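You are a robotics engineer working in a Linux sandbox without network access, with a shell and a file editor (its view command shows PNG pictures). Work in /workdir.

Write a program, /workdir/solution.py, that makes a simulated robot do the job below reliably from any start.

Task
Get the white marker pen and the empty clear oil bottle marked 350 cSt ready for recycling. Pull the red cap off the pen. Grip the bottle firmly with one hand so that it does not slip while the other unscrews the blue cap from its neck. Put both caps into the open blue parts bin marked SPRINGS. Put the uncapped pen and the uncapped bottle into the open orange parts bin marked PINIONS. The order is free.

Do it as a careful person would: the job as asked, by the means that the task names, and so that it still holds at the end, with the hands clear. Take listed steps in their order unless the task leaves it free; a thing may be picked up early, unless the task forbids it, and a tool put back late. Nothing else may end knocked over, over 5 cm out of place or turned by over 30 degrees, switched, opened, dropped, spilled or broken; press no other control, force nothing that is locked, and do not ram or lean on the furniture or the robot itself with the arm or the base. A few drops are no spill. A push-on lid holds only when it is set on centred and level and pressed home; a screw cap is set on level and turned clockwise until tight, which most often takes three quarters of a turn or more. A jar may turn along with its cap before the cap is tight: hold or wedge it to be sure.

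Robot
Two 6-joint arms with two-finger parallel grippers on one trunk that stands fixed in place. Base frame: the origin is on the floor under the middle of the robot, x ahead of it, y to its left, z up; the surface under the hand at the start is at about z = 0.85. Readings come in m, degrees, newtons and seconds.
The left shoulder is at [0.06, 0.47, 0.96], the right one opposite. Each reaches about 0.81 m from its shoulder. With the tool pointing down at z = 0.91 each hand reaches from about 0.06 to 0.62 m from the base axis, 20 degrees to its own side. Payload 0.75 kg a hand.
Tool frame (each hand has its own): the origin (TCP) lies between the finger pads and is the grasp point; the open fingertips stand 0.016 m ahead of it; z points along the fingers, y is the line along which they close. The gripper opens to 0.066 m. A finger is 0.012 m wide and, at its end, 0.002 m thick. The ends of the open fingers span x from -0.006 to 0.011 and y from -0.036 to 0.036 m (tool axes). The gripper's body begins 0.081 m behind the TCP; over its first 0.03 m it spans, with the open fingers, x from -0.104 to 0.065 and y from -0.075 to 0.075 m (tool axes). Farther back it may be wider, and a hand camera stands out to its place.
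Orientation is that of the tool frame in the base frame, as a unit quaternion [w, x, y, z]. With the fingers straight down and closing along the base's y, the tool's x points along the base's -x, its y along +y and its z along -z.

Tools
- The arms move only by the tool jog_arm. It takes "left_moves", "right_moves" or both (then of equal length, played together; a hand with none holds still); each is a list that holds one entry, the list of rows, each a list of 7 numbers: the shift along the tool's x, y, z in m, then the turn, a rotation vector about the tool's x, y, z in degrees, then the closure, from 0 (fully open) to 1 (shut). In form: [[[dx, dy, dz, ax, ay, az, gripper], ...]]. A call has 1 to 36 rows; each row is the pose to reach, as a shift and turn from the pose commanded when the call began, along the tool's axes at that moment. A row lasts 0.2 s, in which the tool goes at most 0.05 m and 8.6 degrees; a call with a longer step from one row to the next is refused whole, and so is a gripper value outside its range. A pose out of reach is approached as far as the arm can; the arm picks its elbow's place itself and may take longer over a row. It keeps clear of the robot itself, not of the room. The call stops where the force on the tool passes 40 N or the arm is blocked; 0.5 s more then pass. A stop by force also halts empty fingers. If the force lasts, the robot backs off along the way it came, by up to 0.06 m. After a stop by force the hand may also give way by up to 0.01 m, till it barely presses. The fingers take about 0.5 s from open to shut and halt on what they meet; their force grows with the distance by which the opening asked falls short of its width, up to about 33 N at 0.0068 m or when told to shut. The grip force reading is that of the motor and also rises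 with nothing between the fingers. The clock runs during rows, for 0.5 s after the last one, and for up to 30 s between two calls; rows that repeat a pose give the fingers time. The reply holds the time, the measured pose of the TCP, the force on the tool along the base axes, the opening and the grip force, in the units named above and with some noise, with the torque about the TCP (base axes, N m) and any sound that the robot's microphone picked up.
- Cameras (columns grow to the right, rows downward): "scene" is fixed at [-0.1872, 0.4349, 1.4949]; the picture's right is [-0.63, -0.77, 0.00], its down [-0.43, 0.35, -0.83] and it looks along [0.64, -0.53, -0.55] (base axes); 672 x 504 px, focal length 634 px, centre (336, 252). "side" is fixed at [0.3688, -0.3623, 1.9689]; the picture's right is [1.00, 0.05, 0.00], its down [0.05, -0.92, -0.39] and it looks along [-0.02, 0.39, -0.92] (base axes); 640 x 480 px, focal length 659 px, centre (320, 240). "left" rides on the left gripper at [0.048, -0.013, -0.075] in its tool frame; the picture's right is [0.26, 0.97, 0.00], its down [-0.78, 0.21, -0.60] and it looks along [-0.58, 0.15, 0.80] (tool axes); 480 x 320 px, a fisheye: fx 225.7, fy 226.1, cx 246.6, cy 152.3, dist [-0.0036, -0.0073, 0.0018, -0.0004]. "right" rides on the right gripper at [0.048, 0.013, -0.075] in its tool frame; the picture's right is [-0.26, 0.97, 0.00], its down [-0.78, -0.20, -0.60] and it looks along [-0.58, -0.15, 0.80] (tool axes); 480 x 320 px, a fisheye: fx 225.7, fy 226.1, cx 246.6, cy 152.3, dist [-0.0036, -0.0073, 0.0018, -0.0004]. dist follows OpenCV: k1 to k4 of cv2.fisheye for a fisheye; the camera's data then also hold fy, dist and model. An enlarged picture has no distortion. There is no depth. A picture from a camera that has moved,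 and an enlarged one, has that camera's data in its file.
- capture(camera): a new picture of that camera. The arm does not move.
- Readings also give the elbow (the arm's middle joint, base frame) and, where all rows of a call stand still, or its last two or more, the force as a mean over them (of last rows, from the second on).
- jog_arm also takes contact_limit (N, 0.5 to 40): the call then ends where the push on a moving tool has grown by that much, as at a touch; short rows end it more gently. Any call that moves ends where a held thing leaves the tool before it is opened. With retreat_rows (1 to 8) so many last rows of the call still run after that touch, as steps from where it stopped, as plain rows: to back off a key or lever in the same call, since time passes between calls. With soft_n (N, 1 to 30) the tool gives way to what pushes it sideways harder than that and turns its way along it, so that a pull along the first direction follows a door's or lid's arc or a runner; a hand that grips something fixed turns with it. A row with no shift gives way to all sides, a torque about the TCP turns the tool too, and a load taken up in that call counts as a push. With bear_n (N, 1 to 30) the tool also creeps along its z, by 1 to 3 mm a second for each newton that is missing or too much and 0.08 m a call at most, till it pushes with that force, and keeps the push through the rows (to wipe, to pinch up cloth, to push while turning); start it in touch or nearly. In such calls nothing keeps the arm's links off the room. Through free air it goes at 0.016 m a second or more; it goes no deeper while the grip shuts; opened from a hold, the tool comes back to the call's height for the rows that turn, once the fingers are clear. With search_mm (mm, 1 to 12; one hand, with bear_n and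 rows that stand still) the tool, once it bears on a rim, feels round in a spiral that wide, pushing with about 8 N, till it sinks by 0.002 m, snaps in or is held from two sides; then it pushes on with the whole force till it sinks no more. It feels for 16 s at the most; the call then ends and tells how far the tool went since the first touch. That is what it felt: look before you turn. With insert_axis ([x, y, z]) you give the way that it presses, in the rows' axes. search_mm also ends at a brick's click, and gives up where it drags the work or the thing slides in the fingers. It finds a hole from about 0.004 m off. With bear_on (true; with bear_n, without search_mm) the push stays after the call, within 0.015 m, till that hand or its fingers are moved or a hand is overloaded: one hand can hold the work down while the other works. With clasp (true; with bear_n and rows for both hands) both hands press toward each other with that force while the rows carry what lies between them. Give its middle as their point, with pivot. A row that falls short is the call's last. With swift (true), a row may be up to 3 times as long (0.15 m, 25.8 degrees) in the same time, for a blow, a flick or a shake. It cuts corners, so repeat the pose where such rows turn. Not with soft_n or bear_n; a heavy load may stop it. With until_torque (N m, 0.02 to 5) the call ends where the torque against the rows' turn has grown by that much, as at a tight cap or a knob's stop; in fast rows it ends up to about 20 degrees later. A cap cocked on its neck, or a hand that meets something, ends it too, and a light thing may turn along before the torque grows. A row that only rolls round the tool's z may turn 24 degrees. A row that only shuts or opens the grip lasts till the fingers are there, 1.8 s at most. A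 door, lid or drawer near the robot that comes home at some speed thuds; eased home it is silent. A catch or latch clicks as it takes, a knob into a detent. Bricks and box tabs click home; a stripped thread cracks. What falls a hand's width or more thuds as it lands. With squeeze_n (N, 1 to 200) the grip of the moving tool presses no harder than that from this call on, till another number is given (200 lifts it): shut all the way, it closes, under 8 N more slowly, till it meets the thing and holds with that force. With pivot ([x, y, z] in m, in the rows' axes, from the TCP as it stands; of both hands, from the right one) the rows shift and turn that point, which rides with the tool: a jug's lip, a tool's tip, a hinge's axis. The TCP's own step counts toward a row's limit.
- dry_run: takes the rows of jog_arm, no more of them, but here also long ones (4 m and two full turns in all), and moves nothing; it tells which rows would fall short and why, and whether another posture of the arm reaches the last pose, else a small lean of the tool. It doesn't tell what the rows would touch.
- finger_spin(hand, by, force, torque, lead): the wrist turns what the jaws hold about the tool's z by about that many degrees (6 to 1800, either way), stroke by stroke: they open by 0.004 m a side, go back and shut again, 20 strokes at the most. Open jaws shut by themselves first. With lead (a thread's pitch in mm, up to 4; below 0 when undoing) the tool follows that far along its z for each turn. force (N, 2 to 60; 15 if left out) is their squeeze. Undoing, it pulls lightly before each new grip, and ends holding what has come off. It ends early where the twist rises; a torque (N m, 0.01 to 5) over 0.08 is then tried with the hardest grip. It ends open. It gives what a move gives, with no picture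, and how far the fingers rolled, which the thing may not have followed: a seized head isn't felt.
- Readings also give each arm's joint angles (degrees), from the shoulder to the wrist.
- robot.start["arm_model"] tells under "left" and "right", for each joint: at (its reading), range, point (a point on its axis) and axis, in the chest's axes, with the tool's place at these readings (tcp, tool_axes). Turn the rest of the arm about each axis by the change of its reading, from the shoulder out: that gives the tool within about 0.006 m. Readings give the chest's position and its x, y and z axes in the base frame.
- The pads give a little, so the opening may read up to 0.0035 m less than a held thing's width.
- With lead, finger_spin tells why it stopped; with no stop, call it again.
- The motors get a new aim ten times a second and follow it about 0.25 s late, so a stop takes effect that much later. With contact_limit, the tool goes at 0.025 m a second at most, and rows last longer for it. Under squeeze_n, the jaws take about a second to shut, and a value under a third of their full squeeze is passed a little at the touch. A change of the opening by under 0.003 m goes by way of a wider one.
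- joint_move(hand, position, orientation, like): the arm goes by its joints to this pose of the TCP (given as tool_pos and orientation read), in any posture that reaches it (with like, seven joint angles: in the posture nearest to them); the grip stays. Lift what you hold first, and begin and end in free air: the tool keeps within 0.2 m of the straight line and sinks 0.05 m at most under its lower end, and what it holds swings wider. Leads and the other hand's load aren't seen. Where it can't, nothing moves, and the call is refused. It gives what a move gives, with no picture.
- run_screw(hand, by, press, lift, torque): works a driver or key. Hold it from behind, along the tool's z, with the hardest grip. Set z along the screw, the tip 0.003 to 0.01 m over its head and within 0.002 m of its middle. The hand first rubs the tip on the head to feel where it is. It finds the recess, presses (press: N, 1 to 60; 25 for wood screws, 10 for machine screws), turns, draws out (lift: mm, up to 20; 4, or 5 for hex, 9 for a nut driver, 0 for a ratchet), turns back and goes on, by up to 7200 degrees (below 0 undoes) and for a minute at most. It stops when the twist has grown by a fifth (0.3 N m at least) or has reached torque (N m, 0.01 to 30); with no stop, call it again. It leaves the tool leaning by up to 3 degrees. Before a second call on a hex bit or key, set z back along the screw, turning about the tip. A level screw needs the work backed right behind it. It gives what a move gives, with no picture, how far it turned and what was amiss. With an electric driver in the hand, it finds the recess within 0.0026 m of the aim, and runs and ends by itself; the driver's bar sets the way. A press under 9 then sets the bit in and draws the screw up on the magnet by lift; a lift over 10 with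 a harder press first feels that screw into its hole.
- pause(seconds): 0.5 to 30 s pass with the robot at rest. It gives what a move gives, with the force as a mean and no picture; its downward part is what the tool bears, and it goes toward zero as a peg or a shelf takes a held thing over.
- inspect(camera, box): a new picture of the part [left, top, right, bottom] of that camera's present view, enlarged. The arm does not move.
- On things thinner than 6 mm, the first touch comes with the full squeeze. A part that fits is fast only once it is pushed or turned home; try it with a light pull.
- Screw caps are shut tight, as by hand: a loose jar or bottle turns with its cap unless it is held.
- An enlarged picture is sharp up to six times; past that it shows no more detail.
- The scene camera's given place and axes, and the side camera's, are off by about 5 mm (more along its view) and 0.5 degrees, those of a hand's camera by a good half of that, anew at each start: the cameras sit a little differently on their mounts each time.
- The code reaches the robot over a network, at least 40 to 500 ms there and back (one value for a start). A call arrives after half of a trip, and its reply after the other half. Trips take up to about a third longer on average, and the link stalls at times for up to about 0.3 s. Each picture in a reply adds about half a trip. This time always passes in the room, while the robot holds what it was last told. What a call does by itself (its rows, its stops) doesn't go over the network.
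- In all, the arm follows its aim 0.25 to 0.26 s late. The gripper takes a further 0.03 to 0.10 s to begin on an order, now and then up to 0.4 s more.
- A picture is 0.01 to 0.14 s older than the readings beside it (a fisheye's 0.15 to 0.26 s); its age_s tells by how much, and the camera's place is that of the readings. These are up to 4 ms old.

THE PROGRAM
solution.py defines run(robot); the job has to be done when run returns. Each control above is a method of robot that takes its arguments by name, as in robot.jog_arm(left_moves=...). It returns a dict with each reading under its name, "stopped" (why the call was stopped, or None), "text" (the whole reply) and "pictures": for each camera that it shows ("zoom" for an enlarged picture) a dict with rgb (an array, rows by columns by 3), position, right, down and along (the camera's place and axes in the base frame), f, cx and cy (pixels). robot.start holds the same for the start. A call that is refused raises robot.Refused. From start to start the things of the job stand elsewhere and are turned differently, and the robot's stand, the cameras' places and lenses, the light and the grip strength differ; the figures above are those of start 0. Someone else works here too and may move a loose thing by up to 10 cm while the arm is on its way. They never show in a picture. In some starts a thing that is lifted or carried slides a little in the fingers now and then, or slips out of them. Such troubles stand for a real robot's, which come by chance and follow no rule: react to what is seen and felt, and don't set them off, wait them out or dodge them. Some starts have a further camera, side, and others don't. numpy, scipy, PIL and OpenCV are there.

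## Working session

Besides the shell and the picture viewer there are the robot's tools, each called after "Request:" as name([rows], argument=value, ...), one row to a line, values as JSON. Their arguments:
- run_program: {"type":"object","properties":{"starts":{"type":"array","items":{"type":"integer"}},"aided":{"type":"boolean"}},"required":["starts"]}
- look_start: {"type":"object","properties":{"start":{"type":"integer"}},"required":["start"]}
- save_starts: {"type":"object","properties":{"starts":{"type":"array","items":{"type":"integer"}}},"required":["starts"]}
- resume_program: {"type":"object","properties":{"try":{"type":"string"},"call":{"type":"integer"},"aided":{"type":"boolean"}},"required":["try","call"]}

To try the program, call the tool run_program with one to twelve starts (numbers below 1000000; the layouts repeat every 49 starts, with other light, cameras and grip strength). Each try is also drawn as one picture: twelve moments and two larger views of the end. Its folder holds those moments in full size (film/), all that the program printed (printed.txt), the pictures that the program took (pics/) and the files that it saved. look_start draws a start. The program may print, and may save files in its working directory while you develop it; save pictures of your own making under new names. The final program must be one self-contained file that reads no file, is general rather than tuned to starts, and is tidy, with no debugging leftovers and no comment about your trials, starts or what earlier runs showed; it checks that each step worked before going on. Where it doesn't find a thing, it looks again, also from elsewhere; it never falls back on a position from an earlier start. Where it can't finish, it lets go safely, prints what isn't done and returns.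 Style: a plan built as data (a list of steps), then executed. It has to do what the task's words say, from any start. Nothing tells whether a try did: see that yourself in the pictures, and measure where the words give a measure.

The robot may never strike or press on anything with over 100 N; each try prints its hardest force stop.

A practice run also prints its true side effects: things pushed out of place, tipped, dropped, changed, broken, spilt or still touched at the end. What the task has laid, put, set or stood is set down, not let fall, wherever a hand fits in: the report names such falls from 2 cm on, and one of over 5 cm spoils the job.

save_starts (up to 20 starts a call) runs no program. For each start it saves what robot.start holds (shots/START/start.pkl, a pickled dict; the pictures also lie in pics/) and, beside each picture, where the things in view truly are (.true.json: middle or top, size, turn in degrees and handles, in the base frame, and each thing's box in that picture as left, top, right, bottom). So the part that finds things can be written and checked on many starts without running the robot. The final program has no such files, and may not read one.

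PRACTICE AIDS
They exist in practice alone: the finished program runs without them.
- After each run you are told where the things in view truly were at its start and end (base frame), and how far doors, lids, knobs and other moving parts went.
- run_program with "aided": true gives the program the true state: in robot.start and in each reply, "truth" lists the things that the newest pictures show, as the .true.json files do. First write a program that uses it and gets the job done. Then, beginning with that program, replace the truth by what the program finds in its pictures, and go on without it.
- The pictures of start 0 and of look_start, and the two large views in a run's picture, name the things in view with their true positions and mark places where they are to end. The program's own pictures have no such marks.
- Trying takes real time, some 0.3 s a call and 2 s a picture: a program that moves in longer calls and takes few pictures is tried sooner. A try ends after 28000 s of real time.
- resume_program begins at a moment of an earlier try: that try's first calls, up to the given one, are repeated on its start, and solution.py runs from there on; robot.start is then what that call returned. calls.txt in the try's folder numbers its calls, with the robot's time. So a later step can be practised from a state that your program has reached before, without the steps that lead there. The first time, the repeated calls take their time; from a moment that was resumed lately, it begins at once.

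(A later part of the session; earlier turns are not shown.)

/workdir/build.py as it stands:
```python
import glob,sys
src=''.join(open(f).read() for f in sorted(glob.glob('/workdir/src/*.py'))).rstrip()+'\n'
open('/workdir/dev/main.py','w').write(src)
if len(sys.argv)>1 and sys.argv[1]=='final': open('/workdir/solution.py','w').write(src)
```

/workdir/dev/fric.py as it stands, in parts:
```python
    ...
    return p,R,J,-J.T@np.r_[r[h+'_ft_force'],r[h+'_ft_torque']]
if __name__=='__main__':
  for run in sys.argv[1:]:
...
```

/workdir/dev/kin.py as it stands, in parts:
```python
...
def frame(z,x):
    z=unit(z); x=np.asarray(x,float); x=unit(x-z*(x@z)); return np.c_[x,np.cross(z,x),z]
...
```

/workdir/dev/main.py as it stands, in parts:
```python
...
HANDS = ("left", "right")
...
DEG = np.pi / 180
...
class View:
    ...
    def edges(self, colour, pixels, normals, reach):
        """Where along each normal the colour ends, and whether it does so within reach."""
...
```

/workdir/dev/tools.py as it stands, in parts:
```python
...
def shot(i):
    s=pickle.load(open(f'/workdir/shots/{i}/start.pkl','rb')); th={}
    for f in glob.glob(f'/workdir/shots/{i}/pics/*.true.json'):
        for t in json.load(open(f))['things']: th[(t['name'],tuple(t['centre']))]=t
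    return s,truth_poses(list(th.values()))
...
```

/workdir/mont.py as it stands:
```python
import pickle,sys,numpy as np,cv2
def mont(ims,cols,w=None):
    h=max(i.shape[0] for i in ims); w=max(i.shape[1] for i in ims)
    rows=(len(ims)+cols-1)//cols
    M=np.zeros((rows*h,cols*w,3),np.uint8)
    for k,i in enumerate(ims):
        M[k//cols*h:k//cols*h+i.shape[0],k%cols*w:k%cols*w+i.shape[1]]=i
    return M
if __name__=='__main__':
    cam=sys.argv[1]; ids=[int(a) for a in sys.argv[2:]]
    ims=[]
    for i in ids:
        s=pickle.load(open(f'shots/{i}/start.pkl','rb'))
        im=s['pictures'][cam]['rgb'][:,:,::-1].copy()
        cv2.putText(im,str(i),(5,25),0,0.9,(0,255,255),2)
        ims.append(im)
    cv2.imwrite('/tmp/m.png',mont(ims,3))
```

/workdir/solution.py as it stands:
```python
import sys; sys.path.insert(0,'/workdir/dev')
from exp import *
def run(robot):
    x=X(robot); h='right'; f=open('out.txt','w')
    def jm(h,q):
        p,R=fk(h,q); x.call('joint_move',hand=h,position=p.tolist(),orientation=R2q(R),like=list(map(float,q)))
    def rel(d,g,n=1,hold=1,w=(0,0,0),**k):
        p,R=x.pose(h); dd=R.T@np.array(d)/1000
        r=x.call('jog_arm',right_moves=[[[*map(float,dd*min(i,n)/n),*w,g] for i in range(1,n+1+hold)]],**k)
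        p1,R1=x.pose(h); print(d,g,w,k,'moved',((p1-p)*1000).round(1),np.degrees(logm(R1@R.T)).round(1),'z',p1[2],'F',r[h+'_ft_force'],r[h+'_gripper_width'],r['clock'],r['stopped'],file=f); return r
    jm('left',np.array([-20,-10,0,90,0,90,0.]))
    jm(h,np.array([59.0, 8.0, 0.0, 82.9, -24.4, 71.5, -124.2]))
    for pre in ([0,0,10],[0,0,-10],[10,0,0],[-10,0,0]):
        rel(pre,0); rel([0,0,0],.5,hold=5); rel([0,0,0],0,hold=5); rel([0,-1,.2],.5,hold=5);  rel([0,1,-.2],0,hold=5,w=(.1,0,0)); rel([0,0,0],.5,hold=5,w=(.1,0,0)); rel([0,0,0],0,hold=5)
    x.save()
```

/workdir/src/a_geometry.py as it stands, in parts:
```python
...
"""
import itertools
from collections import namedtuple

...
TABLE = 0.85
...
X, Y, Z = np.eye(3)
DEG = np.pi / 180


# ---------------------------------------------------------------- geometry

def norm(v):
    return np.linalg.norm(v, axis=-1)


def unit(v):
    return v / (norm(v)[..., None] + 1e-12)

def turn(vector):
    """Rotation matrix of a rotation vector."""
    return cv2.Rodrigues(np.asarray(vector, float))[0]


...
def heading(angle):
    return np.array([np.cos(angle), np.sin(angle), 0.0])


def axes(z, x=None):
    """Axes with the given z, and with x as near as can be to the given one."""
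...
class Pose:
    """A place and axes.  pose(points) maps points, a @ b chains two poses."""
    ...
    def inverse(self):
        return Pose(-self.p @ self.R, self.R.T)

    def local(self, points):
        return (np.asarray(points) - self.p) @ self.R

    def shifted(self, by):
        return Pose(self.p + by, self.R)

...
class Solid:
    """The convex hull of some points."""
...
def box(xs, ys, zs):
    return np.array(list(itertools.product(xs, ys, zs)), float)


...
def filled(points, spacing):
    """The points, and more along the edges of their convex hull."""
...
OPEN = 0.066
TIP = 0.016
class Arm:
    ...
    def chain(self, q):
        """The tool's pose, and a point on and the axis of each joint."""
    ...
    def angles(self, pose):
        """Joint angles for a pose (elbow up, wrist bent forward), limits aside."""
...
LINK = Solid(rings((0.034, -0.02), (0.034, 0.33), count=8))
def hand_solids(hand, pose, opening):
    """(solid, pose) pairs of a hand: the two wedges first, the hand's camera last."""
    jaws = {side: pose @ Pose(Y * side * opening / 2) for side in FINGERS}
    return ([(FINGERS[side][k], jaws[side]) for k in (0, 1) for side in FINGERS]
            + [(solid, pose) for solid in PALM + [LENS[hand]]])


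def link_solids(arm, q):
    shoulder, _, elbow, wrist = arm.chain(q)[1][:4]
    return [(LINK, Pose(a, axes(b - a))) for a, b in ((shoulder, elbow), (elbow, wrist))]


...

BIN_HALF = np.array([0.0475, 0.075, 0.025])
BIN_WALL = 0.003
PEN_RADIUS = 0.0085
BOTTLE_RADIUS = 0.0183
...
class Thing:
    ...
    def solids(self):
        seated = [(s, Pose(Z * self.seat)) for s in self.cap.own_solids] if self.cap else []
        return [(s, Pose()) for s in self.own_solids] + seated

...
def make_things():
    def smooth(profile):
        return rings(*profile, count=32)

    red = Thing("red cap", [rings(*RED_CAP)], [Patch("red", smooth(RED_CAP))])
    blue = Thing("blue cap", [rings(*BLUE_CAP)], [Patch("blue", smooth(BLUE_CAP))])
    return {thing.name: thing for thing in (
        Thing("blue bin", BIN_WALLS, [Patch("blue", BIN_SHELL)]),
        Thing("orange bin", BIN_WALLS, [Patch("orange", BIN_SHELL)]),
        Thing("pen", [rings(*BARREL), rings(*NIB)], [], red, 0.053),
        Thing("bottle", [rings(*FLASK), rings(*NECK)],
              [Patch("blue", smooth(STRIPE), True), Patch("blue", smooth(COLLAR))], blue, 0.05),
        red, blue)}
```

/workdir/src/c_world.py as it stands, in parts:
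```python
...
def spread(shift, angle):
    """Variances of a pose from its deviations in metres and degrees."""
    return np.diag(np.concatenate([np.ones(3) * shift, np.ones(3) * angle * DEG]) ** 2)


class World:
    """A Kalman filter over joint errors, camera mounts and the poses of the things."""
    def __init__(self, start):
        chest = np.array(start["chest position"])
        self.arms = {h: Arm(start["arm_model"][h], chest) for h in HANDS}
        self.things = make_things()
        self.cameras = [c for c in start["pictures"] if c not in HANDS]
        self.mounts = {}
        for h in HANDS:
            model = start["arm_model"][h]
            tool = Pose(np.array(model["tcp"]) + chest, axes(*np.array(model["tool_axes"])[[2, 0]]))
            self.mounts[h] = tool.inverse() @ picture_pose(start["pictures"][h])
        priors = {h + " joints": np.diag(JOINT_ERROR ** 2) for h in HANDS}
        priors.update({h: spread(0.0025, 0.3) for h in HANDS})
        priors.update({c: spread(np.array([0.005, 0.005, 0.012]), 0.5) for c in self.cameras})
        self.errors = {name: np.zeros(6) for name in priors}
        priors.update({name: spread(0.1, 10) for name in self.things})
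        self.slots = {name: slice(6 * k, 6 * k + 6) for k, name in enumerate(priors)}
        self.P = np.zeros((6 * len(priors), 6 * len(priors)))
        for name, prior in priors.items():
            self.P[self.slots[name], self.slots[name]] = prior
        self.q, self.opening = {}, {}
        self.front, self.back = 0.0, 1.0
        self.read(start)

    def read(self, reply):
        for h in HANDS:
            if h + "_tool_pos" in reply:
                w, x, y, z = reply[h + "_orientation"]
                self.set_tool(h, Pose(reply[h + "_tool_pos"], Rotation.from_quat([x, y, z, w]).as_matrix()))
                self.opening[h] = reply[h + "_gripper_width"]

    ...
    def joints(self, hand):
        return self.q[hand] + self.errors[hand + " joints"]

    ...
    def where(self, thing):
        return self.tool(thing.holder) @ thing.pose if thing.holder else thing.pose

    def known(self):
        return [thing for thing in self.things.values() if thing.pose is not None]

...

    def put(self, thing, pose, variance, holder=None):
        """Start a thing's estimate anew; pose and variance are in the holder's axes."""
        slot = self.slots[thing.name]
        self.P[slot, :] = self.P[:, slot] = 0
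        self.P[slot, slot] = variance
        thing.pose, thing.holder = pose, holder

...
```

```bash
cd /workdir/dev && cat > t5.py <<'E'
from tools import *
rows=[]
for run,st in (('005_start7',7),('006_start2',2),('007_start9',9),('008_start2',2),('004_start2',2)):
    L=pickle.load(open(f'/workdir/runs/{run}/log.pkl','rb')); s,T=shot(st); w=World(s); cmd={h:None for h in HANDS}; cmd2=dict(cmd)
    for name,k,r in L:
        q0=dict(w.q); w.read(r)
        if name=='joint_move':
            h=k['hand']; a,x,y,z=k['orientation']; cmd[h]=Pose(k['position'],Rotation.from_quat([x,y,z,a]).as_matrix()); cmd2[h]=cmd[h]
            rows.append((run,name,h,w.q[h],w.q[h]-q0[h],w.arms[h].angles(cmd[h])-w.q[h],w.arms[h]))
        elif name=='jog_arm':
            for h in HANDS:
                if h+'_moves' in k and cmd[h]:
                    if r['stopped']: cmd[h]=None; continue
                    row=np.array(k[h+'_moves'][0][-1]); cmd[h]=cmd[h]@Pose(row[:3],turn(row[3:6]*DEG))
                    rows.append((run,name,h,w.q[h],w.q[h]-q0[h],w.arms[h].angles(cmd[h])-w.q[h],w.arms[h]))
print(len(rows),sum(r[1]=='jog_arm' for r in rows))
def feats(arm,q):
    t,p,sp=arm.chain(q); e,wr=p[2],p[3]; up=lambda pt:(np.cross(pt-p,Z)*sp).sum(1)
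    F=np.array([up((p[0]+e)/2)*[0,1,0,0,0,0],up((e+wr)/2)*[0,1,1,0,0,0],up(wr+.06*t.R[:,2]),up(wr+.06*t.R[:,2]+.1*t.R[:,0])-up(wr+.06*t.R[:,2])])
    return F
for kind in ('joint_move','jog_arm'):
  for j in range(6):
    R=[r for r in rows if r[1]==kind and abs(r[4][j])>.25*DEG and abs(r[5]).max()<.2]
    if len(R)<6: continue
    A=np.array([np.append(feats(r[6],r[3])[:,j],np.sign(r[4][j])) for r in R]); b=np.array([r[5][j]/DEG for r in R])
    c=np.linalg.lstsq(A,b,rcond=1e-6)[0]; print(kind,j,len(R),c.round(2).tolist(),'res',(A@c-b).std().round(2),'raw',b.std().round(2),'mean',b.mean().round(2))
E
python3 t5.py
```

```text
112 73
joint_move 0 38 [0.0, 0.0, 0.0, 0.0, 0.15] res 0.12 raw 0.18 mean -0.04
joint_move 1 35 [9.57, -4.32, 4.2, 0.25, 0.96] res 0.27 raw 0.92 mean -0.97
joint_move 2 38 [0.0, 8.07, -2.74, 0.92, 0.39] res 0.2 raw 0.47 mean -0.35
joint_move 3 34 [0.0, -0.0, 8.54, -0.27, 0.17] res 0.19 raw 0.41 mean 0.04
joint_move 4 38 [0.0, -0.0, 5.5, -0.48, 0.22] res 0.16 raw 0.31 mean -0.03
joint_move 5 38 [0.0, 0.0, -0.0, -1.54, 0.34] res 0.2 raw 0.39 mean -0.01
jog_arm 2 14 [0.0, 20.08, -8.07, -0.49, 0.28] res 0.23 raw 0.37 mean -0.34
jog_arm 3 10 [0.0, -0.0, 8.68, -1.43, 0.04] res 0.17 raw 0.3 mean 0.02
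jog_arm 4 21 [0.0, -0.0, 1.87, 0.93, 0.08] res 0.26 raw 0.25 mean -0.14
jog_arm 5 16 [0.0, 0.0, 0.0, 8.07, 0.09] res 0.16 raw 0.21 mean -0.16
```

```bash
cd /workdir && cat > src/e_plan.py <<'E'


# ---------------------------------------------------------------- planning

ROOMY = 0.05
STANDOFF = 0.06
PULL = 0.04
STROKE = 45 * DEG
PARK = np.array([-20, -10, 90, 0, 90, 0]) * DEG
RANDOM = np.random.default_rng(0)


class Body:
    """Convex solids that move together, with points along their edges."""

    def __init__(self, placed, spacing):
        clouds = [pose(solid.points) for solid, pose in placed]
        planes = [Solid(cloud).planes for cloud in clouds]
        self.planes, self.first = np.vstack(planes), np.cumsum([0] + [len(p) for p in planes[:-1]])
        self.points = np.vstack([filled(cloud, spacing) for cloud in clouds])
        low, high = self.points.min(axis=0), self.points.max(axis=0)
        self.middle, self.half = (low + high) / 2, (high - low) / 2

    def distance(self, points, limit):
        points = points[(abs(points - self.middle) < self.half + limit).all(axis=1)]
        if not len(points):
            return limit
        heights = self.planes[:, :3] @ points.T + self.planes[:, 3:]
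        return min(limit, np.maximum.reduceat(heights, self.first).min())

    def gap(self, pose, other, other_pose, limit=ROOMY):
        if norm(pose(self.middle) - other_pose(other.middle)) > norm(self.half) + norm(other.half) + limit:
            return limit
        relative = pose.inverse() @ other_pose
        limit = self.distance(relative(other.points), limit)
        return limit if limit < 0 else other.distance(relative.local(self.points), limit)


@functools.lru_cache(maxsize=None)
def hand_body(hand, millimetres):
    return Body(hand_solids(hand, Pose(), millimetres / 1000), 0.014)


@functools.lru_cache(maxsize=None)
def thing_body(thing, cap):
    return Body(thing.solids(), 0.008)


LINK_BODY = Body([(LINK, Pose())], 0.05)


class Room:
    """What one hand, with its load, has to keep clear of."""

    def __init__(self, world, hand, opening=None, alone=False, but=None):
        self.hand, self.arm, self.back = hand, world.arms[hand], world.back
        self.body = hand_body(hand, round(1000 * (opening or world.opening[hand])))
        self.load = world.held(hand)
        self.things = [(thing_body(t, t.cap), world.where(t)) for t in world.known()
                       if t not in (self.load, but) and not (alone and t.holder)]
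        self.limbs = [] if alone else Room.limbs_of(world, other(hand), world.joints(other(hand)))

    @staticmethod
    def limbs_of(world, hand, q):
        arm = world.arms[hand]
        return ([(hand_body(hand, round(1000 * world.opening[hand])), arm.pose(q))]
                + [(LINK_BODY, pose) for _, pose in link_solids(arm, q)])

    def height(self, points):
        """Clearance of the bench, which is taken to rise behind the things of the job."""
        above = points[:, 2] - TABLE
        return np.minimum(above, above - (1.2 * (points[:, 0] - self.back)).clip(0, 0.25)).min()

    def gap(self, q, low=False):
        """The least clearance in a posture.  With low, fingertips and load may reach the bench."""
        tool = self.arm.pose(q)
        points = self.body.points
        gap = min(ROOMY, self.height(tool(points[points[:, 2] < -0.02] if low else points)))
        movers = [(self.body, tool), (LINK_BODY, link_solids(self.arm, q)[1][1])]
        if self.load:
            movers.append((thing_body(self.load, self.load.cap), tool @ self.load.pose))
            if not low:
                gap = min(gap, self.height(movers[-1][1](movers[-1][0].points)))
        for (body, pose), obstacle in itertools.product(movers, self.things + self.limbs):
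            if gap > 0:
                gap = body.gap(pose, *obstacle, gap)
        return gap

    def rate(self, poses, wanted):
        """Below 0 if the poses can't be taken in turn, else up to 1.5 for clearance and slack."""
        qs = [self.arm.angles(pose) for pose in poses]
        slack = min(self.arm.slack(q) for q in qs)
        if slack < 0 or np.ptp(qs, axis=0).max() > 130 * DEG:
            return -3 + min(slack, 0)
        gap = ROOMY
        for q in qs:
            gap = min(gap, self.gap(q, low=True))
            if gap < 0.002:
                return max(-3, 40 * (gap - 0.002) - 0.5)
        return np.sqrt(min(gap / wanted, 1)) + 0.5 * np.sqrt(min(slack / (15 * DEG), 1))


def optimise(score, ranges, tries=250):
    """The best (score, result) of a function, by random search and refinement."""
    low, high = np.array(ranges, float).T
    pool = [(*score(*x), x) for x in RANDOM.uniform(low, high, (tries, len(low)))]
    for width, keep in ((0.15, 8), (0.1, 6), (0.07, 4), (0.04, 3), (0.02, 2)):
        pool = sorted(pool, key=lambda entry: -entry[0])[:keep]
        near = np.repeat([entry[2] for entry in pool], 64 // keep, axis=0)
        near = (near + width * (high - low) * RANDOM.normal(size=near.shape)).clip(low, high)
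        pool += [(*score(*x), x) for x in near]
    return max(pool, key=lambda entry: entry[0])[:2]


# A way to hold a round thing: ranges of the place along its axis, of the fingers' slant toward
# that axis (degrees) and of the side (above 0: the hand's wide back faces the cap), and how far
# the fingertips reach past the axis.
Hold = namedtuple("Hold", "along slant side depth width")
HOLDS = {
    "pen": {"cap": Hold((0.052, 0.06), (-48, -15), (-1, 1), 0.012, 2 * PEN_RADIUS),
            "body": Hold((-0.022, -0.004), (0, 35), (-1, 1), 0.011, 2 * PEN_RADIUS)},
    "bottle": {"cap": Hold((0.05, 0.05), (-90, -90), (1, 1), 0.008, 0.026),
               "body": Hold((-0.004, 0.012), (-18, -4), (1, 1), 0.018, 2 * BOTTLE_RADIUS)}}
LOOSE_HOLDS = {
    "pen": Hold((-0.02, 0.005), (-35, 35), (-1, 1), 0.011, 2 * PEN_RADIUS),
    "bottle": Hold((-0.02, 0.012), (-35, 35), (-1, 1), 0.018, 2 * BOTTLE_RADIUS),
    "red cap": Hold((-0.006, 0.006), (-90, 90), (-1, 1), 0.012, 2 * PEN_RADIUS),
    "blue cap": Hold((0, 0), (-90, 90), (-1, 1), 0.008, 0.026)}


def grip(hold, along, slant, side, around):
    """The tool's pose in the thing's frame."""
    inward = heading(around)
    z = np.cos(slant * DEG) * inward + np.sin(slant * DEG) * Z
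    y = np.copysign(1, side) * np.cross(Z, inward)
    return Pose(Z * along - z * (TIP - hold.depth), axes(z, np.cross(y, z)))


def backed(pose, distance):
    return pose @ Pose(-Z * distance)


def fingertips(opening):
    return box((-0.0012, 0.0085), (-opening / 2 - 0.002, opening / 2 + 0.002), [TIP])


def lying(tool):
    """Axes that lay a thing along x with the tool, given in the thing's frame, above it."""
    return np.column_stack([Z, Y, -X]) @ axes(Z, -tool.R[:, 2] + 1e-6 * X).T


def swung(yaw, pitch, lean):
    return turn(Z * yaw) @ turn(Y * pitch * DEG) @ turn(X * lean * DEG)


def opening_for(hold):
    return min(OPEN, hold.width + (0.016 if hold.width < 0.02 else 0.026))


def settled(world, thing, tool, opening):
    """A grasp in the base frame, drawn back as far as its fingertips need to clear the bench."""
    lack = world.floor(world.where(thing).p) + 0.001 - tool(fingertips(opening))[:, 2].min()
    return backed(tool, max(0, lack) / max(-tool.R[2, 2], 0.2))


def plan_pick(world, hand, thing, hold):
    """Score and grip with which a hand lifts a resting thing."""
    opening, pose = opening_for(hold), world.where(thing)
    room = Room(world, hand, opening, alone=True, but=thing)

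    def score(along, slant, side, around):
        inner = grip(hold, along, slant, side, around)
        tool = settled(world, thing, pose @ inner, opening)
        depth = hold.depth - norm(tool.p - pose(inner.p))
        if depth < 0.003 or tool.R[2, 2] > 0:
            return -4 + tool.R[2, 2] * -0.5, inner
        rating = room.rate([tool, backed(tool, STANDOFF), tool.shifted(Z * 0.03)], 0.02)
        return rating + (rating > 0) * 150 * min(depth, 0.008), inner

    return optimise(score, [hold.along, hold.slant, hold.side, (-np.pi, np.pi)], 400)


def plan_meeting(world, thing, hold, cap_hand):
    """Score, the holder's pose, and the grip with which the free hand takes the other part."""
    first, second = thing.holder, other(thing.holder)
    screwed, held = thing.name == "bottle", thing.pose.inverse()
    rooms = {first: Room(world, first, alone=True),
             second: Room(world, second, opening_for(hold), alone=True)}
    axial = abs(hold.slant[0]) == 90
    base = np.arctan2(held.R[1, 2], held.R[0, 2])

    def score(x, y, z, yaw, pitch, lean, along, slant, side, around):
        inner = grip(hold, along, slant, side, base + around)
        pose = Pose([x, y, z], swung(yaw, pitch, lean) @ lying(held if abs(held.R[2, 2]) < 0.9 else inner))
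        tools = {first: [pose @ held], second: [pose @ inner, backed(pose @ inner, STANDOFF)]}
        if screwed:
            tools[cap_hand] += [tools[cap_hand][0] @ Pose(R=turn(Z * a)) for a in (-STROKE, STROKE)]
        for h in HANDS:
            tools[h].append(tools[h][0].shifted(pose.R[:, 2] * (PULL if h == cap_hand else -PULL)))
        slack = min(world.arms[h].slack(world.arms[h].angles(p)) for h in HANDS for p in tools[h])
        if slack < 0:
            return -4 + slack, None
        apart = min(rooms[first].body.gap(a, rooms[second].body, b, 0.03)
                    for a, b in itertools.product(tools[first][:-1], tools[second][:-1]))
        if apart < 0.004:
            return -3.5 + 5 * apart, None
        rating = min(rooms[h].rate(tools[h], 0.03) for h in HANDS)
        bonus = np.sqrt(apart / 0.03) - 2 * (z - TABLE) - 2 * abs(x - (world.front + world.back) / 2)
        return rating + (rating > 0) * (0.5 + bonus), (tools[first][0], inner)

    across = -np.pi / 2 if cap_hand == "right" else np.pi / 2
    turns = (-np.pi, np.pi) if axial or abs(held.R[2, 2]) > 0.9 else (-1.2, 1.2)
    return optimise(score, [(world.front + 0.05, world.back - 0.06), (-0.2, 0.2), (TABLE + 0.04, TABLE + 0.2),
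                            (across - 0.8, across + 0.8), (-70, -20) if screwed else (-20, 20), (-45, 45),
                            hold.along, hold.slant, hold.side, turns], 500)


def plan_release(world, thing, base, ranges, prefer, standing):
    """Score and pose, in the frame base, at which the holder lets go of a thing.

    ranges bound the thing's middle in that frame; prefer rates its pose there.
    """
    hand, held, points = thing.holder, thing.pose.inverse(), thing.points()
    opening = world.opening[hand] + 0.008
    room = Room(world, hand, opening, alone=True)
    level = axes(-np.sign(held.R[2, 2] - 1e-3) * Z).T if standing else lying(held)

    def score(x, y, lift, yaw, pitch, lean):
        pose = base @ Pose([x, y, 0], swung(yaw, pitch, lean) @ level)
        lowest = min(pose(points)[:, 2].min(), (pose @ held)(fingertips(opening))[:, 2].min())
        pose = pose.shifted(Z * (world.floor(pose.p) + lift - lowest))
        fall = pose.p[2] - world.floor(pose.p) + (points @ level[2]).min()
        if fall > 0.016:
            return -4 - fall, None
        tool = pose @ held
        rating = room.rate([tool, tool.shifted(Z * 0.025), tool.shifted(Z * STANDOFF)], 0.01)
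        inner = base.inverse() @ pose
        return rating + (rating > 0) * (0.5 - 25 * fall + prefer(inner)), inner

    tall = np.ptp(points @ level[2]) > 0.05
    pitch, lean = (1, 1) if tall else (8, 35) if np.ptp(points[:, 2]) > 0.05 else (30, 35)
    return optimise(score, [*ranges, (0.002, 0.014), (-np.pi, np.pi), (-pitch, pitch), (-lean, lean)], 500)


def sweep(arm, a, b, straight):
    """Postures in small steps from a to b; with straight, the fingers keep to a line."""
    start, end = arm.pose(a).p, arm.pose(b).p
    shares = np.linspace(0, 1, int(max(norm(b - a) / (7 * DEG), norm(end - start) / 0.015)) + 2)[1:]
    qs = [a + t * (b - a) for t in shares]
    if straight:
        qs = [arm.angles(Pose(start + t * (end - start), arm.pose(q).R)) for t, q in zip(shares, qs)]
    return qs


def plan_route(room, start, goal):
    """Legs, each a list of postures, that lead clear of everything from start to goal."""
    arm = room.arm
    ends = [(q, room.gap(q)) for q in (start, goal)]
    slack = min(0, arm.slack(start), arm.slack(goal)) - 3 * DEG

    def leg(a, b, margin):
        for straight in (True, False):
            qs = sweep(arm, a, b, straight)
            if min(map(arm.slack, qs)) > slack and abs(np.diff([a] + qs, axis=0)).max() < 20 * DEG:
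                needs = [min([margin] + [gap - 0.002 + 0.05 * norm(q - end) for end, gap in ends]) for q in qs]
                order = RANDOM.permutation(len(qs))
                return qs if all(room.gap(qs[k]) >= needs[k] for k in order) else None
        return None

    def raised(q, angle):
        return [q - np.array([0, angle, 0, 0, 0, 0]) * DEG] if angle else []

    lifts = sorted(itertools.product((0, 7, 14, 24), repeat=2), key=sum)
    for margin in (0.03, 0.015):
        detours = [raised(start, a) + raised(goal, b) for a, b in lifts]
        detours += [raised(start, RANDOM.choice((0, 10)))
                    + raised((start + goal) / 2 + RANDOM.normal(size=6) * [0.3, 0.2, 0.3, 0.5, 0.4, 0.7], 15)
                    + raised(goal, RANDOM.choice((0, 10))) for _ in range(60)]
        for vias in detours:
            stops = [start] + vias + [goal]
            legs = list(itertools.takewhile(bool, (leg(a, b, margin) for a, b in zip(stops, stops[1:]))))
            if len(legs) == len(vias) + 1:
                return legs
    return None
E
python3 - <<'E'
s=open('/workdir/src/a_geometry.py').read()
s=s.replace("import itertools\n","import functools\nimport itertools\n")
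s=s.replace('''DEG = np.pi / 180

''','''DEG = np.pi / 180


class Trouble(Exception):
    """A step did not go as planned."""


def other(hand):
    return HANDS[hand == "left"]

''')
open('/workdir/src/a_geometry.py','w').write(s)
s=open('/workdir/src/c_world.py').read()
s=s.replace('''    def put(self''','''    def bin_at(self, point):
        """The bin that a point lies in or over."""
        return next((b for b in self.known() if b.name in BINS
                     and (abs(b.pose.local(point)[:2]) < BIN_HALF[:2]).all()), None)

    def floor(self, point):
        return TABLE + (BIN_WALL if self.bin_at(point) else 0.0)

    def survey_bench(self):
        """The bench is known to be bare as far forward and back as the things stand on it."""
        xs = np.concatenate([t.pose(t.points())[:, 0] for t in self.known() if not t.holder])
        self.front, self.back = min(self.front, xs.min()), max(self.back, xs.max() + 0.025)

    def put(self''').replace("self.front, self.back = 0.0, 1.0","self.front, self.back = np.inf, -np.inf")
open('/workdir/src/c_world.py','w').write(s)
s=open('/workdir/src/a_geometry.py').read()
s=s.replace("BIN_HALF = np","BINS = (\"blue bin\", \"orange bin\")\nBIN_HALF = np")
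open('/workdir/src/a_geometry.py','w').write(s)
E
python3 build.py; cat > dev/t6.py <<'E'
from tools import *
def setup(i):
    s,T=shot(i); w=World(s)
    for n,p in T.items(): w.put(w.things[n],p,spread(.0005,.3))
    w.survey_bench()
    for h in HANDS: w.q[h]=PARK.copy()
    return w
def take(w,h,t,tool,width):
    pose=w.where(t); w.q[h]=w.arms[h].angles(tool); w.opening[h]=width; t.pose=tool.inverse()@pose; t.holder=h
def route(w,h,tool,op=None):
    t0=time.time(); q=w.arms[h].angles(tool); r=plan_route(Room(w,h,op),w.q[h],q); w.q[h]=q
    return f"[{len(r) if r else 'X'},{time.time()-t0:.0f}s]"
def desc(g): return f"(al {1000*(g.p+g.R[:,2]*0)[2]:.0f} sl {np.arcsin(g.R[2,2])/DEG:.0f} {'+' if g.R[2,0]<0 else '-'})"
if __name__=='__main__':
  for i in map(int,sys.argv[1:]):
    w=setup(i)
    for name,first,part in (('pen','right','cap'),('bottle','left','body')):
        t=w.things[name]; t0=time.time(); hold=HOLDS[name][part]; o=f'{i} {name}'
        sc,g=plan_pick(w,first,t,hold); o+=f' pick {sc:.2f}{desc(g)} {time.time()-t0:.0f}s'
        if sc<0: print(o); continue
        tool=settled(w,t,t.pose@g,opening_for(hold)); o+=route(w,first,backed(tool,STANDOFF),opening_for(hold))
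        take(w,first,t,tool,hold.width); w.q[first]=w.arms[first].angles(tool.shifted(Z*.03))
        h2=HOLDS[name]['body' if part=='cap' else 'cap']; t0=time.time()
        sc,r=plan_meeting(w,t,h2,'right'); o+=f' meet {sc:.2f} {time.time()-t0:.0f}s'
        if sc<0: print(o); continue
        o+=route(w,first,r[0]); P=w.where(t); sec=other(first); o+=f' {(P.p*100).round()} {desc(r[1])}'+route(w,sec,backed(P@r[1],STANDOFF),opening_for(h2))
        w.q[sec]=w.arms[sec].angles(P@r[1]); w.opening[sec]=h2.width
        o+=' apart %.0f'%(1000*hand_body('left',round(1000*w.opening['left'])).gap(w.tool('left'),hand_body('right',round(1000*w.opening['right'])),w.tool('right')))
        cap=t.cap; t.cap=None; cap.pose=w.tool('right').inverse()@P@Pose(Z*t.seat); cap.holder='right'; t.pose=w.tool('left').inverse()@P; t.holder='left'
        for th,b in ((cap,'blue bin'),(t,'orange bin')):
            B=w.things[b]; t0=time.time()
            pref=(lambda p:15*min(abs(p.p[0]),.03)-abs(p.R[0,2])) if th.name=='pen' else (lambda p:0)
            sc,inner=plan_release(w,th,B.pose,[(-.035,.035),(-.05,.05)] if th is cap else [(-.034,.034),(-.012,.012)],pref,th.name=='blue cap')
            o+=f' | {th.name} {sc:.2f} {time.time()-t0:.0f}s'; h=th.holder
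            if sc>0:
                tool=B.pose@inner@th.pose.inverse(); o+=f' {(inner.p*1000+[0,0,25]).round()} gap {1000*Room(w,h,w.opening[h]+.008,True).gap(w.arms[h].angles(tool),True):.0f}'
                th.pose=B.pose@inner
            else: th.pose=None
            th.holder=None; w.q[h]=PARK.copy()
        print(o,flush=True)
E
cd dev; time python3 t6.py 0 2 7
```

```text
0 pen pick 2.62(al 54 sl -31 +) 0s[1,0s] meet -4.18 0s
0 bottle pick 2.70(al 8 sl -15 +) 1s[1,0s] meet -4.13 0s
2 pen pick 1.97(al 55 sl -31 +) 0s[2,0s] meet -0.67 1s
2 bottle pick 2.42(al 11 sl -18 +) 1s[2,0s] meet -4.11 0s
7 pen pick 2.56(al 59 sl -23 +) 0s[1,0s] meet 2.33 0s[3,0s] [ 28. -10.  96.] (al -7 sl 29 +)[2,2s] apart 31 | red cap 1.90 1s [-6. 26. 15.] gap 10 | pen 1.64 1s [-2. -1. 21.] gap 8
7 bottle pick 2.70(al 9 sl -15 +) 1s[1,0s] meet -4.18 0s
real	0m9.339s
user	0m9.347s
sys	0m0.080s
```

```bash
cd /workdir && sed -i 's/np.column_stack(\[Z, Y, -X\])/np.column_stack([Z, -Y, X])/' src/e_plan.py && python3 build.py && cd dev && time python3 t6.py $(seq 0 48) > /tmp/o.txt; cut -c1-230 /tmp/o.txt | head -50
```

```text
0 pen pick 2.62(al 54 sl -31 +) 0s[1,0s] meet 2.81 1s[2,0s] [40. -7. 94.] (al -22 sl 23 -)[1,0s] apart 44 | red cap 1.83 1s [-5. -2. 18.] gap 11 | pen 1.80 1s [-9. -3. 19.] gap 8
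0 bottle pick 2.70(al 10 sl -16 +) 1s[1,0s] meet 2.05 1s[3,0s] [43.  4. 98.] (al 58 sl -90 +)[1,0s] apart 7 | blue cap 1.73 1s [ -0. -44.  17.] gap 8 | bottle -0.58 1s
1 pen pick 2.63(al 61 sl -37 +) 0s[1,0s] meet 2.82 2s[2,0s] [ 36. -16.  93.] (al -16 sl 34 +)[2,0s] apart 43 | red cap 1.76 1s [-2.  7. 21.] gap 11 | pen 1.47 0s [-8. -0. 25.] gap 7
1 bottle pick 2.70(al 7 sl -17 +) 1s[1,0s] meet -3.49 1s
2 pen pick 1.96(al 55 sl -31 +) 0s[2,0s] meet 2.84 2s[2,0s] [37.  3. 93.] (al -13 sl 33 -)[2,0s] apart 36 | red cap 1.82 1s [ 3.  8. 19.] gap 11 | pen 1.75 1s [17.  1. 19.] gap 6
2 bottle pick 2.39(al 5 sl -18 +) 1s[2,0s] meet -3.49 1s
3 pen pick 2.64(al 61 sl -25 +) 0s[1,0s] meet 2.82 1s[1,0s] [36. -3. 94.] (al -7 sl 35 -)[1,0s] apart 35 | red cap 1.84 1s [-8. 42. 18.] gap 10 | pen 1.62 1s [-12.   6.  26.] gap 7
3 bottle pick 2.70(al 11 sl -18 +) 1s[1,0s] meet -3.49 1s
4 pen pick 2.43(al 62 sl -35 +) 0s[1,0s] meet 2.82 2s[2,0s] [36.  3. 94.] (al -17 sl 34 -)[2,0s] apart 44 | red cap 1.77 1s [-8.  6. 21.] gap 10 | pen 1.74 1s [-12.  -6.  19.] gap 6
4 bottle pick 2.70(al 7 sl -16 +) 1s[1,0s] meet 1.97 1s[2,0s] [ 34.   3. 103.] (al 58 sl -90 +)[1,0s] apart 9 | blue cap 1.70 1s [-4. 45. 21.] gap 9 | bottle -0.58 0s
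5 pen pick 2.64(al 60 sl -21 +) 0s[1,0s] meet 2.81 1s[2,0s] [40.  4. 95.] (al -18 sl 33 +)[1,0s] apart 33 | red cap 1.92 1s [10. 10. 15.] gap 11 | pen 1.72 0s [11.  5. 21.] gap 7
5 bottle pick 2.70(al 6 sl -16 +) 1s[1,0s] meet -3.48 1s
6 pen pick 1.45(al 55 sl -19 +) 0s[2,0s] meet 2.79 1s[2,0s] [42. -4. 95.] (al -22 sl 32 -)[1,0s] apart 47 | red cap 1.95 1s [ 9. 18. 13.] gap 12 | pen 1.69 0s [17. -4. 18.] gap 6
6 bottle pick 2.70(al 5 sl -18 +) 1s[2,0s] meet -3.49 1s
7 pen pick 2.55(al 61 sl -22 +) 0s[1,0s] meet 2.81 1s[2,0s] [38. -5. 95.] (al -8 sl 35 -)[1,0s] apart 31 | red cap 1.87 1s [-7. -9. 17.] gap 10 | pen 1.61 1s [ 7. -6. 23.] gap 7
7 bottle pick 2.70(al 8 sl -17 +) 1s[1,0s] meet -3.49 1s
8 pen pick 2.62(al 61 sl -19 +) 0s[1,0s] meet 2.80 2s[2,0s] [ 36. -11.  95.] (al -21 sl 31 -)[1,0s] apart 32 | red cap 1.90 1s [-10.  15.  15.] gap 11 | pen 1.73 1s [-18.  -3.  20.] gap 6
8 bottle pick 2.70(al 8 sl -17 +) 1s[2,0s] meet -3.48 1s
9 pen pick 2.70(al 59 sl -36 +) 0s[1,0s] meet 2.86 2s[1,0s] [ 37. -15.  92.] (al -24 sl 35 +)[1,0s] apart 43 | red cap 1.74 1s [  9. -21.  22.] gap 11 | pen 1.64 0s [22.  3. 19.] gap 6
9 bottle pick 2.57(al 11 sl -18 +) 1s[1,0s] meet -3.49 1s
10 pen pick 2.59(al 60 sl -26 +) 0s[1,0s] meet 2.85 2s[1,0s] [36. -3. 92.] (al -18 sl 32 -)[2,0s] apart 43 | red cap 1.85 1s [ 9. -6. 17.] gap 10 | pen 1.80 1s [-14.  -7.  19.] gap 6
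10 bottle pick 2.70(al 11 sl -13 +) 1s[1,0s] meet 2.30 1s[2,0s] [37. -6. 93.] (al 58 sl -90 +)[1,0s] apart 7 | blue cap 1.68 1s [-10.  37.  24.] gap 10 | bottle -0.58 0s
11 pen pick 2.70(al 62 sl -33 +) 0s[1,0s] meet 2.79 2s[2,0s] [38. -0. 95.] (al -10 sl 24 +)[1,0s] apart 34 | red cap 1.80 1s [-5.  1. 20.] gap 10 | pen 1.80 1s [10.  2. 20.] gap 8
11 bottle pick 2.70(al 8 sl -16 +) 1s[1,0s] meet -3.48 1s
12 pen pick 2.32(al 56 sl -36 +) 0s[2,0s] meet 2.81 2s[2,0s] [35. 10. 94.] (al -13 sl 23 -)[1,0s] apart 35 | red cap 1.82 1s [  7. -11.  19.] gap 10 | pen 1.72 1s [ 6.  2. 24.] gap 10
12 bottle pick 2.70(al 7 sl -17 +) 1s[1,0s] meet -3.49 1s
13 pen pick 2.63(al 56 sl -22 +) 0s[1,0s] meet 2.78 1s[1,0s] [38. -1. 96.] (al -16 sl 35 +)[2,0s] apart 44 | red cap 1.93 1s [ 12. -19.  14.] gap 10 | pen 1.56 0s [12.  5. 24.] gap 7
13 bottle pick 2.70(al 7 sl -18 +) 1s[1,0s] meet -3.49 1s
14 pen pick 1.78(al 55 sl -15 +) 0s[2,0s] meet 2.78 1s[2,0s] [44.  8. 96.] (al -17 sl 33 +)[2,0s] apart 32 | red cap 1.95 1s [  3. -29.  13.] gap 11 | pen 1.57 1s [ 6.  5. 20.] gap 7
14 bottle pick 2.70(al 10 sl -16 +) 1s[1,0s] meet -3.48 1s
15 pen pick 2.64(al 54 sl -22 +) 0s[2,0s] meet 2.79 2s[2,0s] [37.  5. 95.] (al -22 sl 33 +)[2,0s] apart 32 | red cap 1.90 1s [-10.  -6.  16.] gap 11 | pen 1.74 0s [17.  1. 19.] gap 7
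15 bottle pick 2.70(al 9 sl -17 +) 1s[1,0s] meet -3.48 1s
16 pen pick -0.57(al 57 sl -15 +) 0s
16 bottle pick 2.43(al 11 sl -18 +) 1s[2,0s] meet -3.49 1s
17 pen pick 2.70(al 60 sl -38 +) 0s[1,0s] meet 2.81 1s[2,0s] [41.  1. 94.] (al -19 sl 35 -)[2,0s] apart 41 | red cap 1.80 1s [-9. -2. 20.] gap 10 | pen 1.67 1s [ 8.  2. 24.] gap 8
17 bottle pick 2.70(al 9 sl -16 +) 1s[1,0s] meet 2.05 1s[2,0s] [ 40.   6. 101.] (al 58 sl -90 +)[1,0s] apart 8 | blue cap 1.65 1s [12. 35. 19.] gap 7 | bottle -0.58 0s
18 pen pick 2.63(al 57 sl -23 +) 0s[1,0s] meet 2.78 1s[2,0s] [37.  1. 96.] (al -15 sl 19 -)[1,0s] apart 37 | red cap 1.90 1s [11.  6. 15.] gap 10 | pen 1.88 1s [ 6. -4. 18.] gap 10
18 bottle pick 2.70(al 11 sl -17 +) 1s[1,0s] meet -3.49 1s
19 pen pick 2.15(al 58 sl -17 +) 0s[2,0s] meet 2.80 2s[2,0s] [36.  1. 95.] (al -15 sl 32 +)[1,0s] apart 35 | red cap 1.93 1s [ 8. 26. 14.] gap 11 | pen 1.58 1s [14. -8. 25.] gap 5
19 bottle pick 2.70(al 6 sl -17 +) 1s[2,0s] meet -3.48 1s
20 pen pick 1.76(al 57 sl -15 +) 0s[2,0s] meet 2.75 1s[2,0s] [44. -3. 96.] (al -22 sl 28 +)[2,0s] apart 31 | red cap 1.89 1s [  1. -10.  16.] gap 11 | pen 1.80 1s [13. -1. 20.] gap 7
20 bottle pick 2.70(al 5 sl -18 +) 1s[2,0s] meet -3.49 1s
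21 pen pick 2.70(al 55 sl -35 +) 0s[1,0s] meet 2.83 2s[2,0s] [37. -1. 94.] (al -23 sl 35 -)[2,0s] apart 42 | red cap 1.83 1s [ -9. -19.  18.] gap 10 | pen 1.73 1s [-21.  -8.  21.] gap 5
21 bottle pick 2.52(al 10 sl -18 +) 1s[1,0s] meet -3.49 1s
22 pen pick 2.36(al 55 sl -34 +) 0s[1,0s] meet 2.80 1s[2,0s] [ 35. -10.  95.] (al -21 sl 33 +)[2,0s] apart 33 | red cap 1.79 1s [-7.  2. 20.] gap 11 | pen 1.72 0s [-22.   5.  21.] gap 6
22 bottle pick 2.70(al 8 sl -17 +) 1s[1,0s] meet -3.49 1s
23 pen pick 2.66(al 61 sl -27 +) 0s[1,0s] meet 2.80 1s[2,0s] [35. -0. 95.] (al -15 sl 26 +)[1,0s] apart 36 | red cap 1.88 1s [  7. -19.  16.] gap 10 | pen 1.74 1s [19. -1. 24.] gap 7
23 bottle pick 2.70(al 11 sl -14 +) 1s[1,0s] meet 2.17 1s[1,0s] [35. 10. 99.] (al 58 sl -90 +)[1,0s] apart 6 | blue cap 1.66 1s [17. 24. 18.] gap 7 | bottle -0.58 1s
24 pen pick -0.59(al 54 sl -15 +) 0s
24 bottle pick 2.70(al 5 sl -17 +) 1s[1,0s] meet -3.48 1s
real	4m45.088s
user	4m45.004s
sys	0m0.102s
```

```bash
cd /workdir/dev && grep -c "pick -" /tmp/o.txt; grep "pick -" /tmp/o.txt; grep X /tmp/o.txt | cut -c1-150; cat > t7.py <<'E'
from tools import *
L=hand_body('left',36); R=hand_body('right',34)
hc=HOLDS['bottle']['cap']
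for depth in (.01,):
 for side in (1,-1):
  for along in (-.025,-.01,.0,.012):
    for slant in ((5,0,-5,-10,-15) if side>0 else (0,-15,-25,-32)):
        g=grip(HOLDS['bottle']['body']._replace(depth=depth),along,slant,side,0)
        low=(g(L.points)[:,2].min()+.055)*1000
        print(side,along,slant,'table %3.0f'%low,' '.join('%3.0f'%(1000*L.gap(g,R,grip(hc,.05,-90,1,a*DEG),.04)) for a in range(-180,180,15)))
E
python3 t7.py
```

```text
2
16 pen pick -0.57(al 57 sl -15 +) 0s
24 pen pick -0.59(al 54 sl -15 +) 0s
1 -0.025 5 table -43  40  40  40  40  40  40  40  40  40  40  40  40  40  40  40  40  40  40  40  40  40  40  40  40
1 -0.025 0 table -36  40  40  40  40  40  40  40  40  40  40  40  40  40  40  40  40  40  40  40  40  40  40  40  40
1 -0.025 -5 table -28  40  40  40  34  33  30  33  33  30  34  39  40  40  40  34  34  33  30  33  33  30  34  40  40
1 -0.025 -10 table -20  39  30  32  25  24  20  24  24  20  25  32  35  37  29  28  25  24  20  24  24  20  25  32  30
1 -0.025 -15 table -11  32  26  22  15  14  15  13  13  14  16  22  23  25  22  19  16  14  15  13  13  14  15  22  26
1 -0.01 5 table -28  40  39  37  39  39  39  38  34  39  39  35  37  39  37  35  39  39  34  38  39  39  39  37  39
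1 -0.01 0 table -21  38  36  35  36  32  32  33  30  32  36  33  34  36  34  33  36  32  30  33  32  32  36  35  36
1 -0.01 -5 table -13  29  28  30  29  25  23  23  23  25  29  30  32  33  32  30  29  25  23  23  23  25  29  30  28
1 -0.01 -10 table  -5  20  19  21  21  15  15  15  12  18  21  28  26  27  21  20  21  15  15  15  12  18  21  21  19
1 -0.01 -15 table   4  21  17  17  14   7   4   5   5   7  15  19  17  16  11   9  14   7   4   5   5   7  14  17  17
1 0.0 5 table -18  31  31  29  30  31  29  29  29  31  30  29  29  31  29  29  30  31  29  29  29  31  30  29  31
1 0.0 0 table -11  30  29  26  28  27  25  26  26  25  28  26  26  29  26  26  28  27  25  26  27  25  28  26  28
1 0.0 -5 table  -3  20  20  21  26  19  18  18  19  16  26  23  23  27  23  23  26  19  18  18  19  16  26  21  22
1 0.0 -10 table   5  12  12  13  16  11   8   8   9   9  16  22  20  19  17  14  16  11   8   8   9   9  16  13  12
1 0.0 -15 table  14  13  12  13  11  -1  -3  -1  -3  -1  11  15  11   9   5   5   7  -1  -3  -1  -3  -1  11  13  12
1 0.012 5 table  -6  22  22  22  21  21  20  20  20  20  20  21  21  20  21  21  20  20  20  20  20  21  21  22  22
1 0.012 0 table   1  21  21  20  20  19  18  18  18  19  18  19  20  20  20  19  18  19  18  18  18  19  20  20  21
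1 0.012 -5 table   9  13  14  12  17  13  11  13  11  13  15  16  18  18  18  16  15  13  11  13  11  13  17  12  13
1 0.012 -10 table  17   4   4   5  15   3   1   3   1   3  15  14  16  14  11  12  13   3   1   3   1   3  15   5   4
1 0.012 -15 table  26   2   1   2  11  -1  -3  -1  -3  -1  11  10   5   3   0   1   4  -1  -3  -1  -3  -1  11   2   1
-1 -0.025 0 table -85  40  40  40  40  40  40  40  40  40  40  40  40  40  40  40  40  40  40  40  40  40  40  40  40
-1 -0.025 -15 table -49  40  37  31  26  28  27  28  26  26  27  30  33  35  33  27  26  26  26  28  27  26  30  33  37
-1 -0.025 -25 table -22  30  26  17  14  13  15  16  13  12  17  19  22  26  22  16  13  13  15  16  14  15  18  21  26
-1 -0.025 -32 table  -5  22  15   8   4   3   4   5   3   5  10  13  17  19  12   8   4   2   5   5   3   7  11  15  18
-1 -0.01 0 table -70  37  35  34  34  34  34  34  30  34  34  33  34  34  34  33  34  34  30  34  34  34  34  34  35
-1 -0.01 -15 table -34  32  27  25  21  22  23  24  21  20  24  25  25  27  25  22  21  22  23  24  21  21  25  25  27
-1 -0.01 -25 table  -7  27  20  12   8   7   8  10   8   7  14  18  18  22  18  12   8   7   8  10   8   8  15  19  22
-1 -0.01 -32 table  10  17   9   3  -1  -2  -1  -0  -4   1   7  10  13  15   8   2  -2  -1  -1  -0  -3   1   8  10  16
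-1 0.0 0 table -60  29  27  25  27  27  27  24  26  27  27  25  24  27  24  25  27  27  26  24  27  27  27  25  27
-1 0.0 -15 table -24  23  22  19  17  18  18  17  17  17  19  19  17  22  17  19  16  17  17  17  18  17  20  19  22
-1 0.0 -25 table   3  19  16   8   5   4   7   7   4   5  10  13  12  16  12   8   4   3   7   7   4   5  11  15  18
-1 0.0 -32 table  20  13   6  -2  -4  -2  -1  -3  -4  -0   5   8  10  12   6  -2  -4  -1  -3  -3  -4  -3   4   8  14
-1 0.012 0 table -48  19  18  15  16  16  15  15  16  16  15  15  15  16  15  15  15  16  16  15  15  16  16  15  18
-1 0.012 -15 table -12  16  13  11  11  10  10  13  13  11  11  10  10  11  10  10  11  11  14  13  10  10  11  11  13
-1 0.012 -25 table  15  13   9   4   0  -0   4   3  -0   1   8   8   7   7   7   4   0  -0   3   3  -0   0   8   8   9
-1 0.012 -32 table  32   8   1  -1  -4  -4  -5  -8  -4  -6   1   6   6   5   2  -1  -6  -6  -5  -4  -4  -6   0   6   6
```

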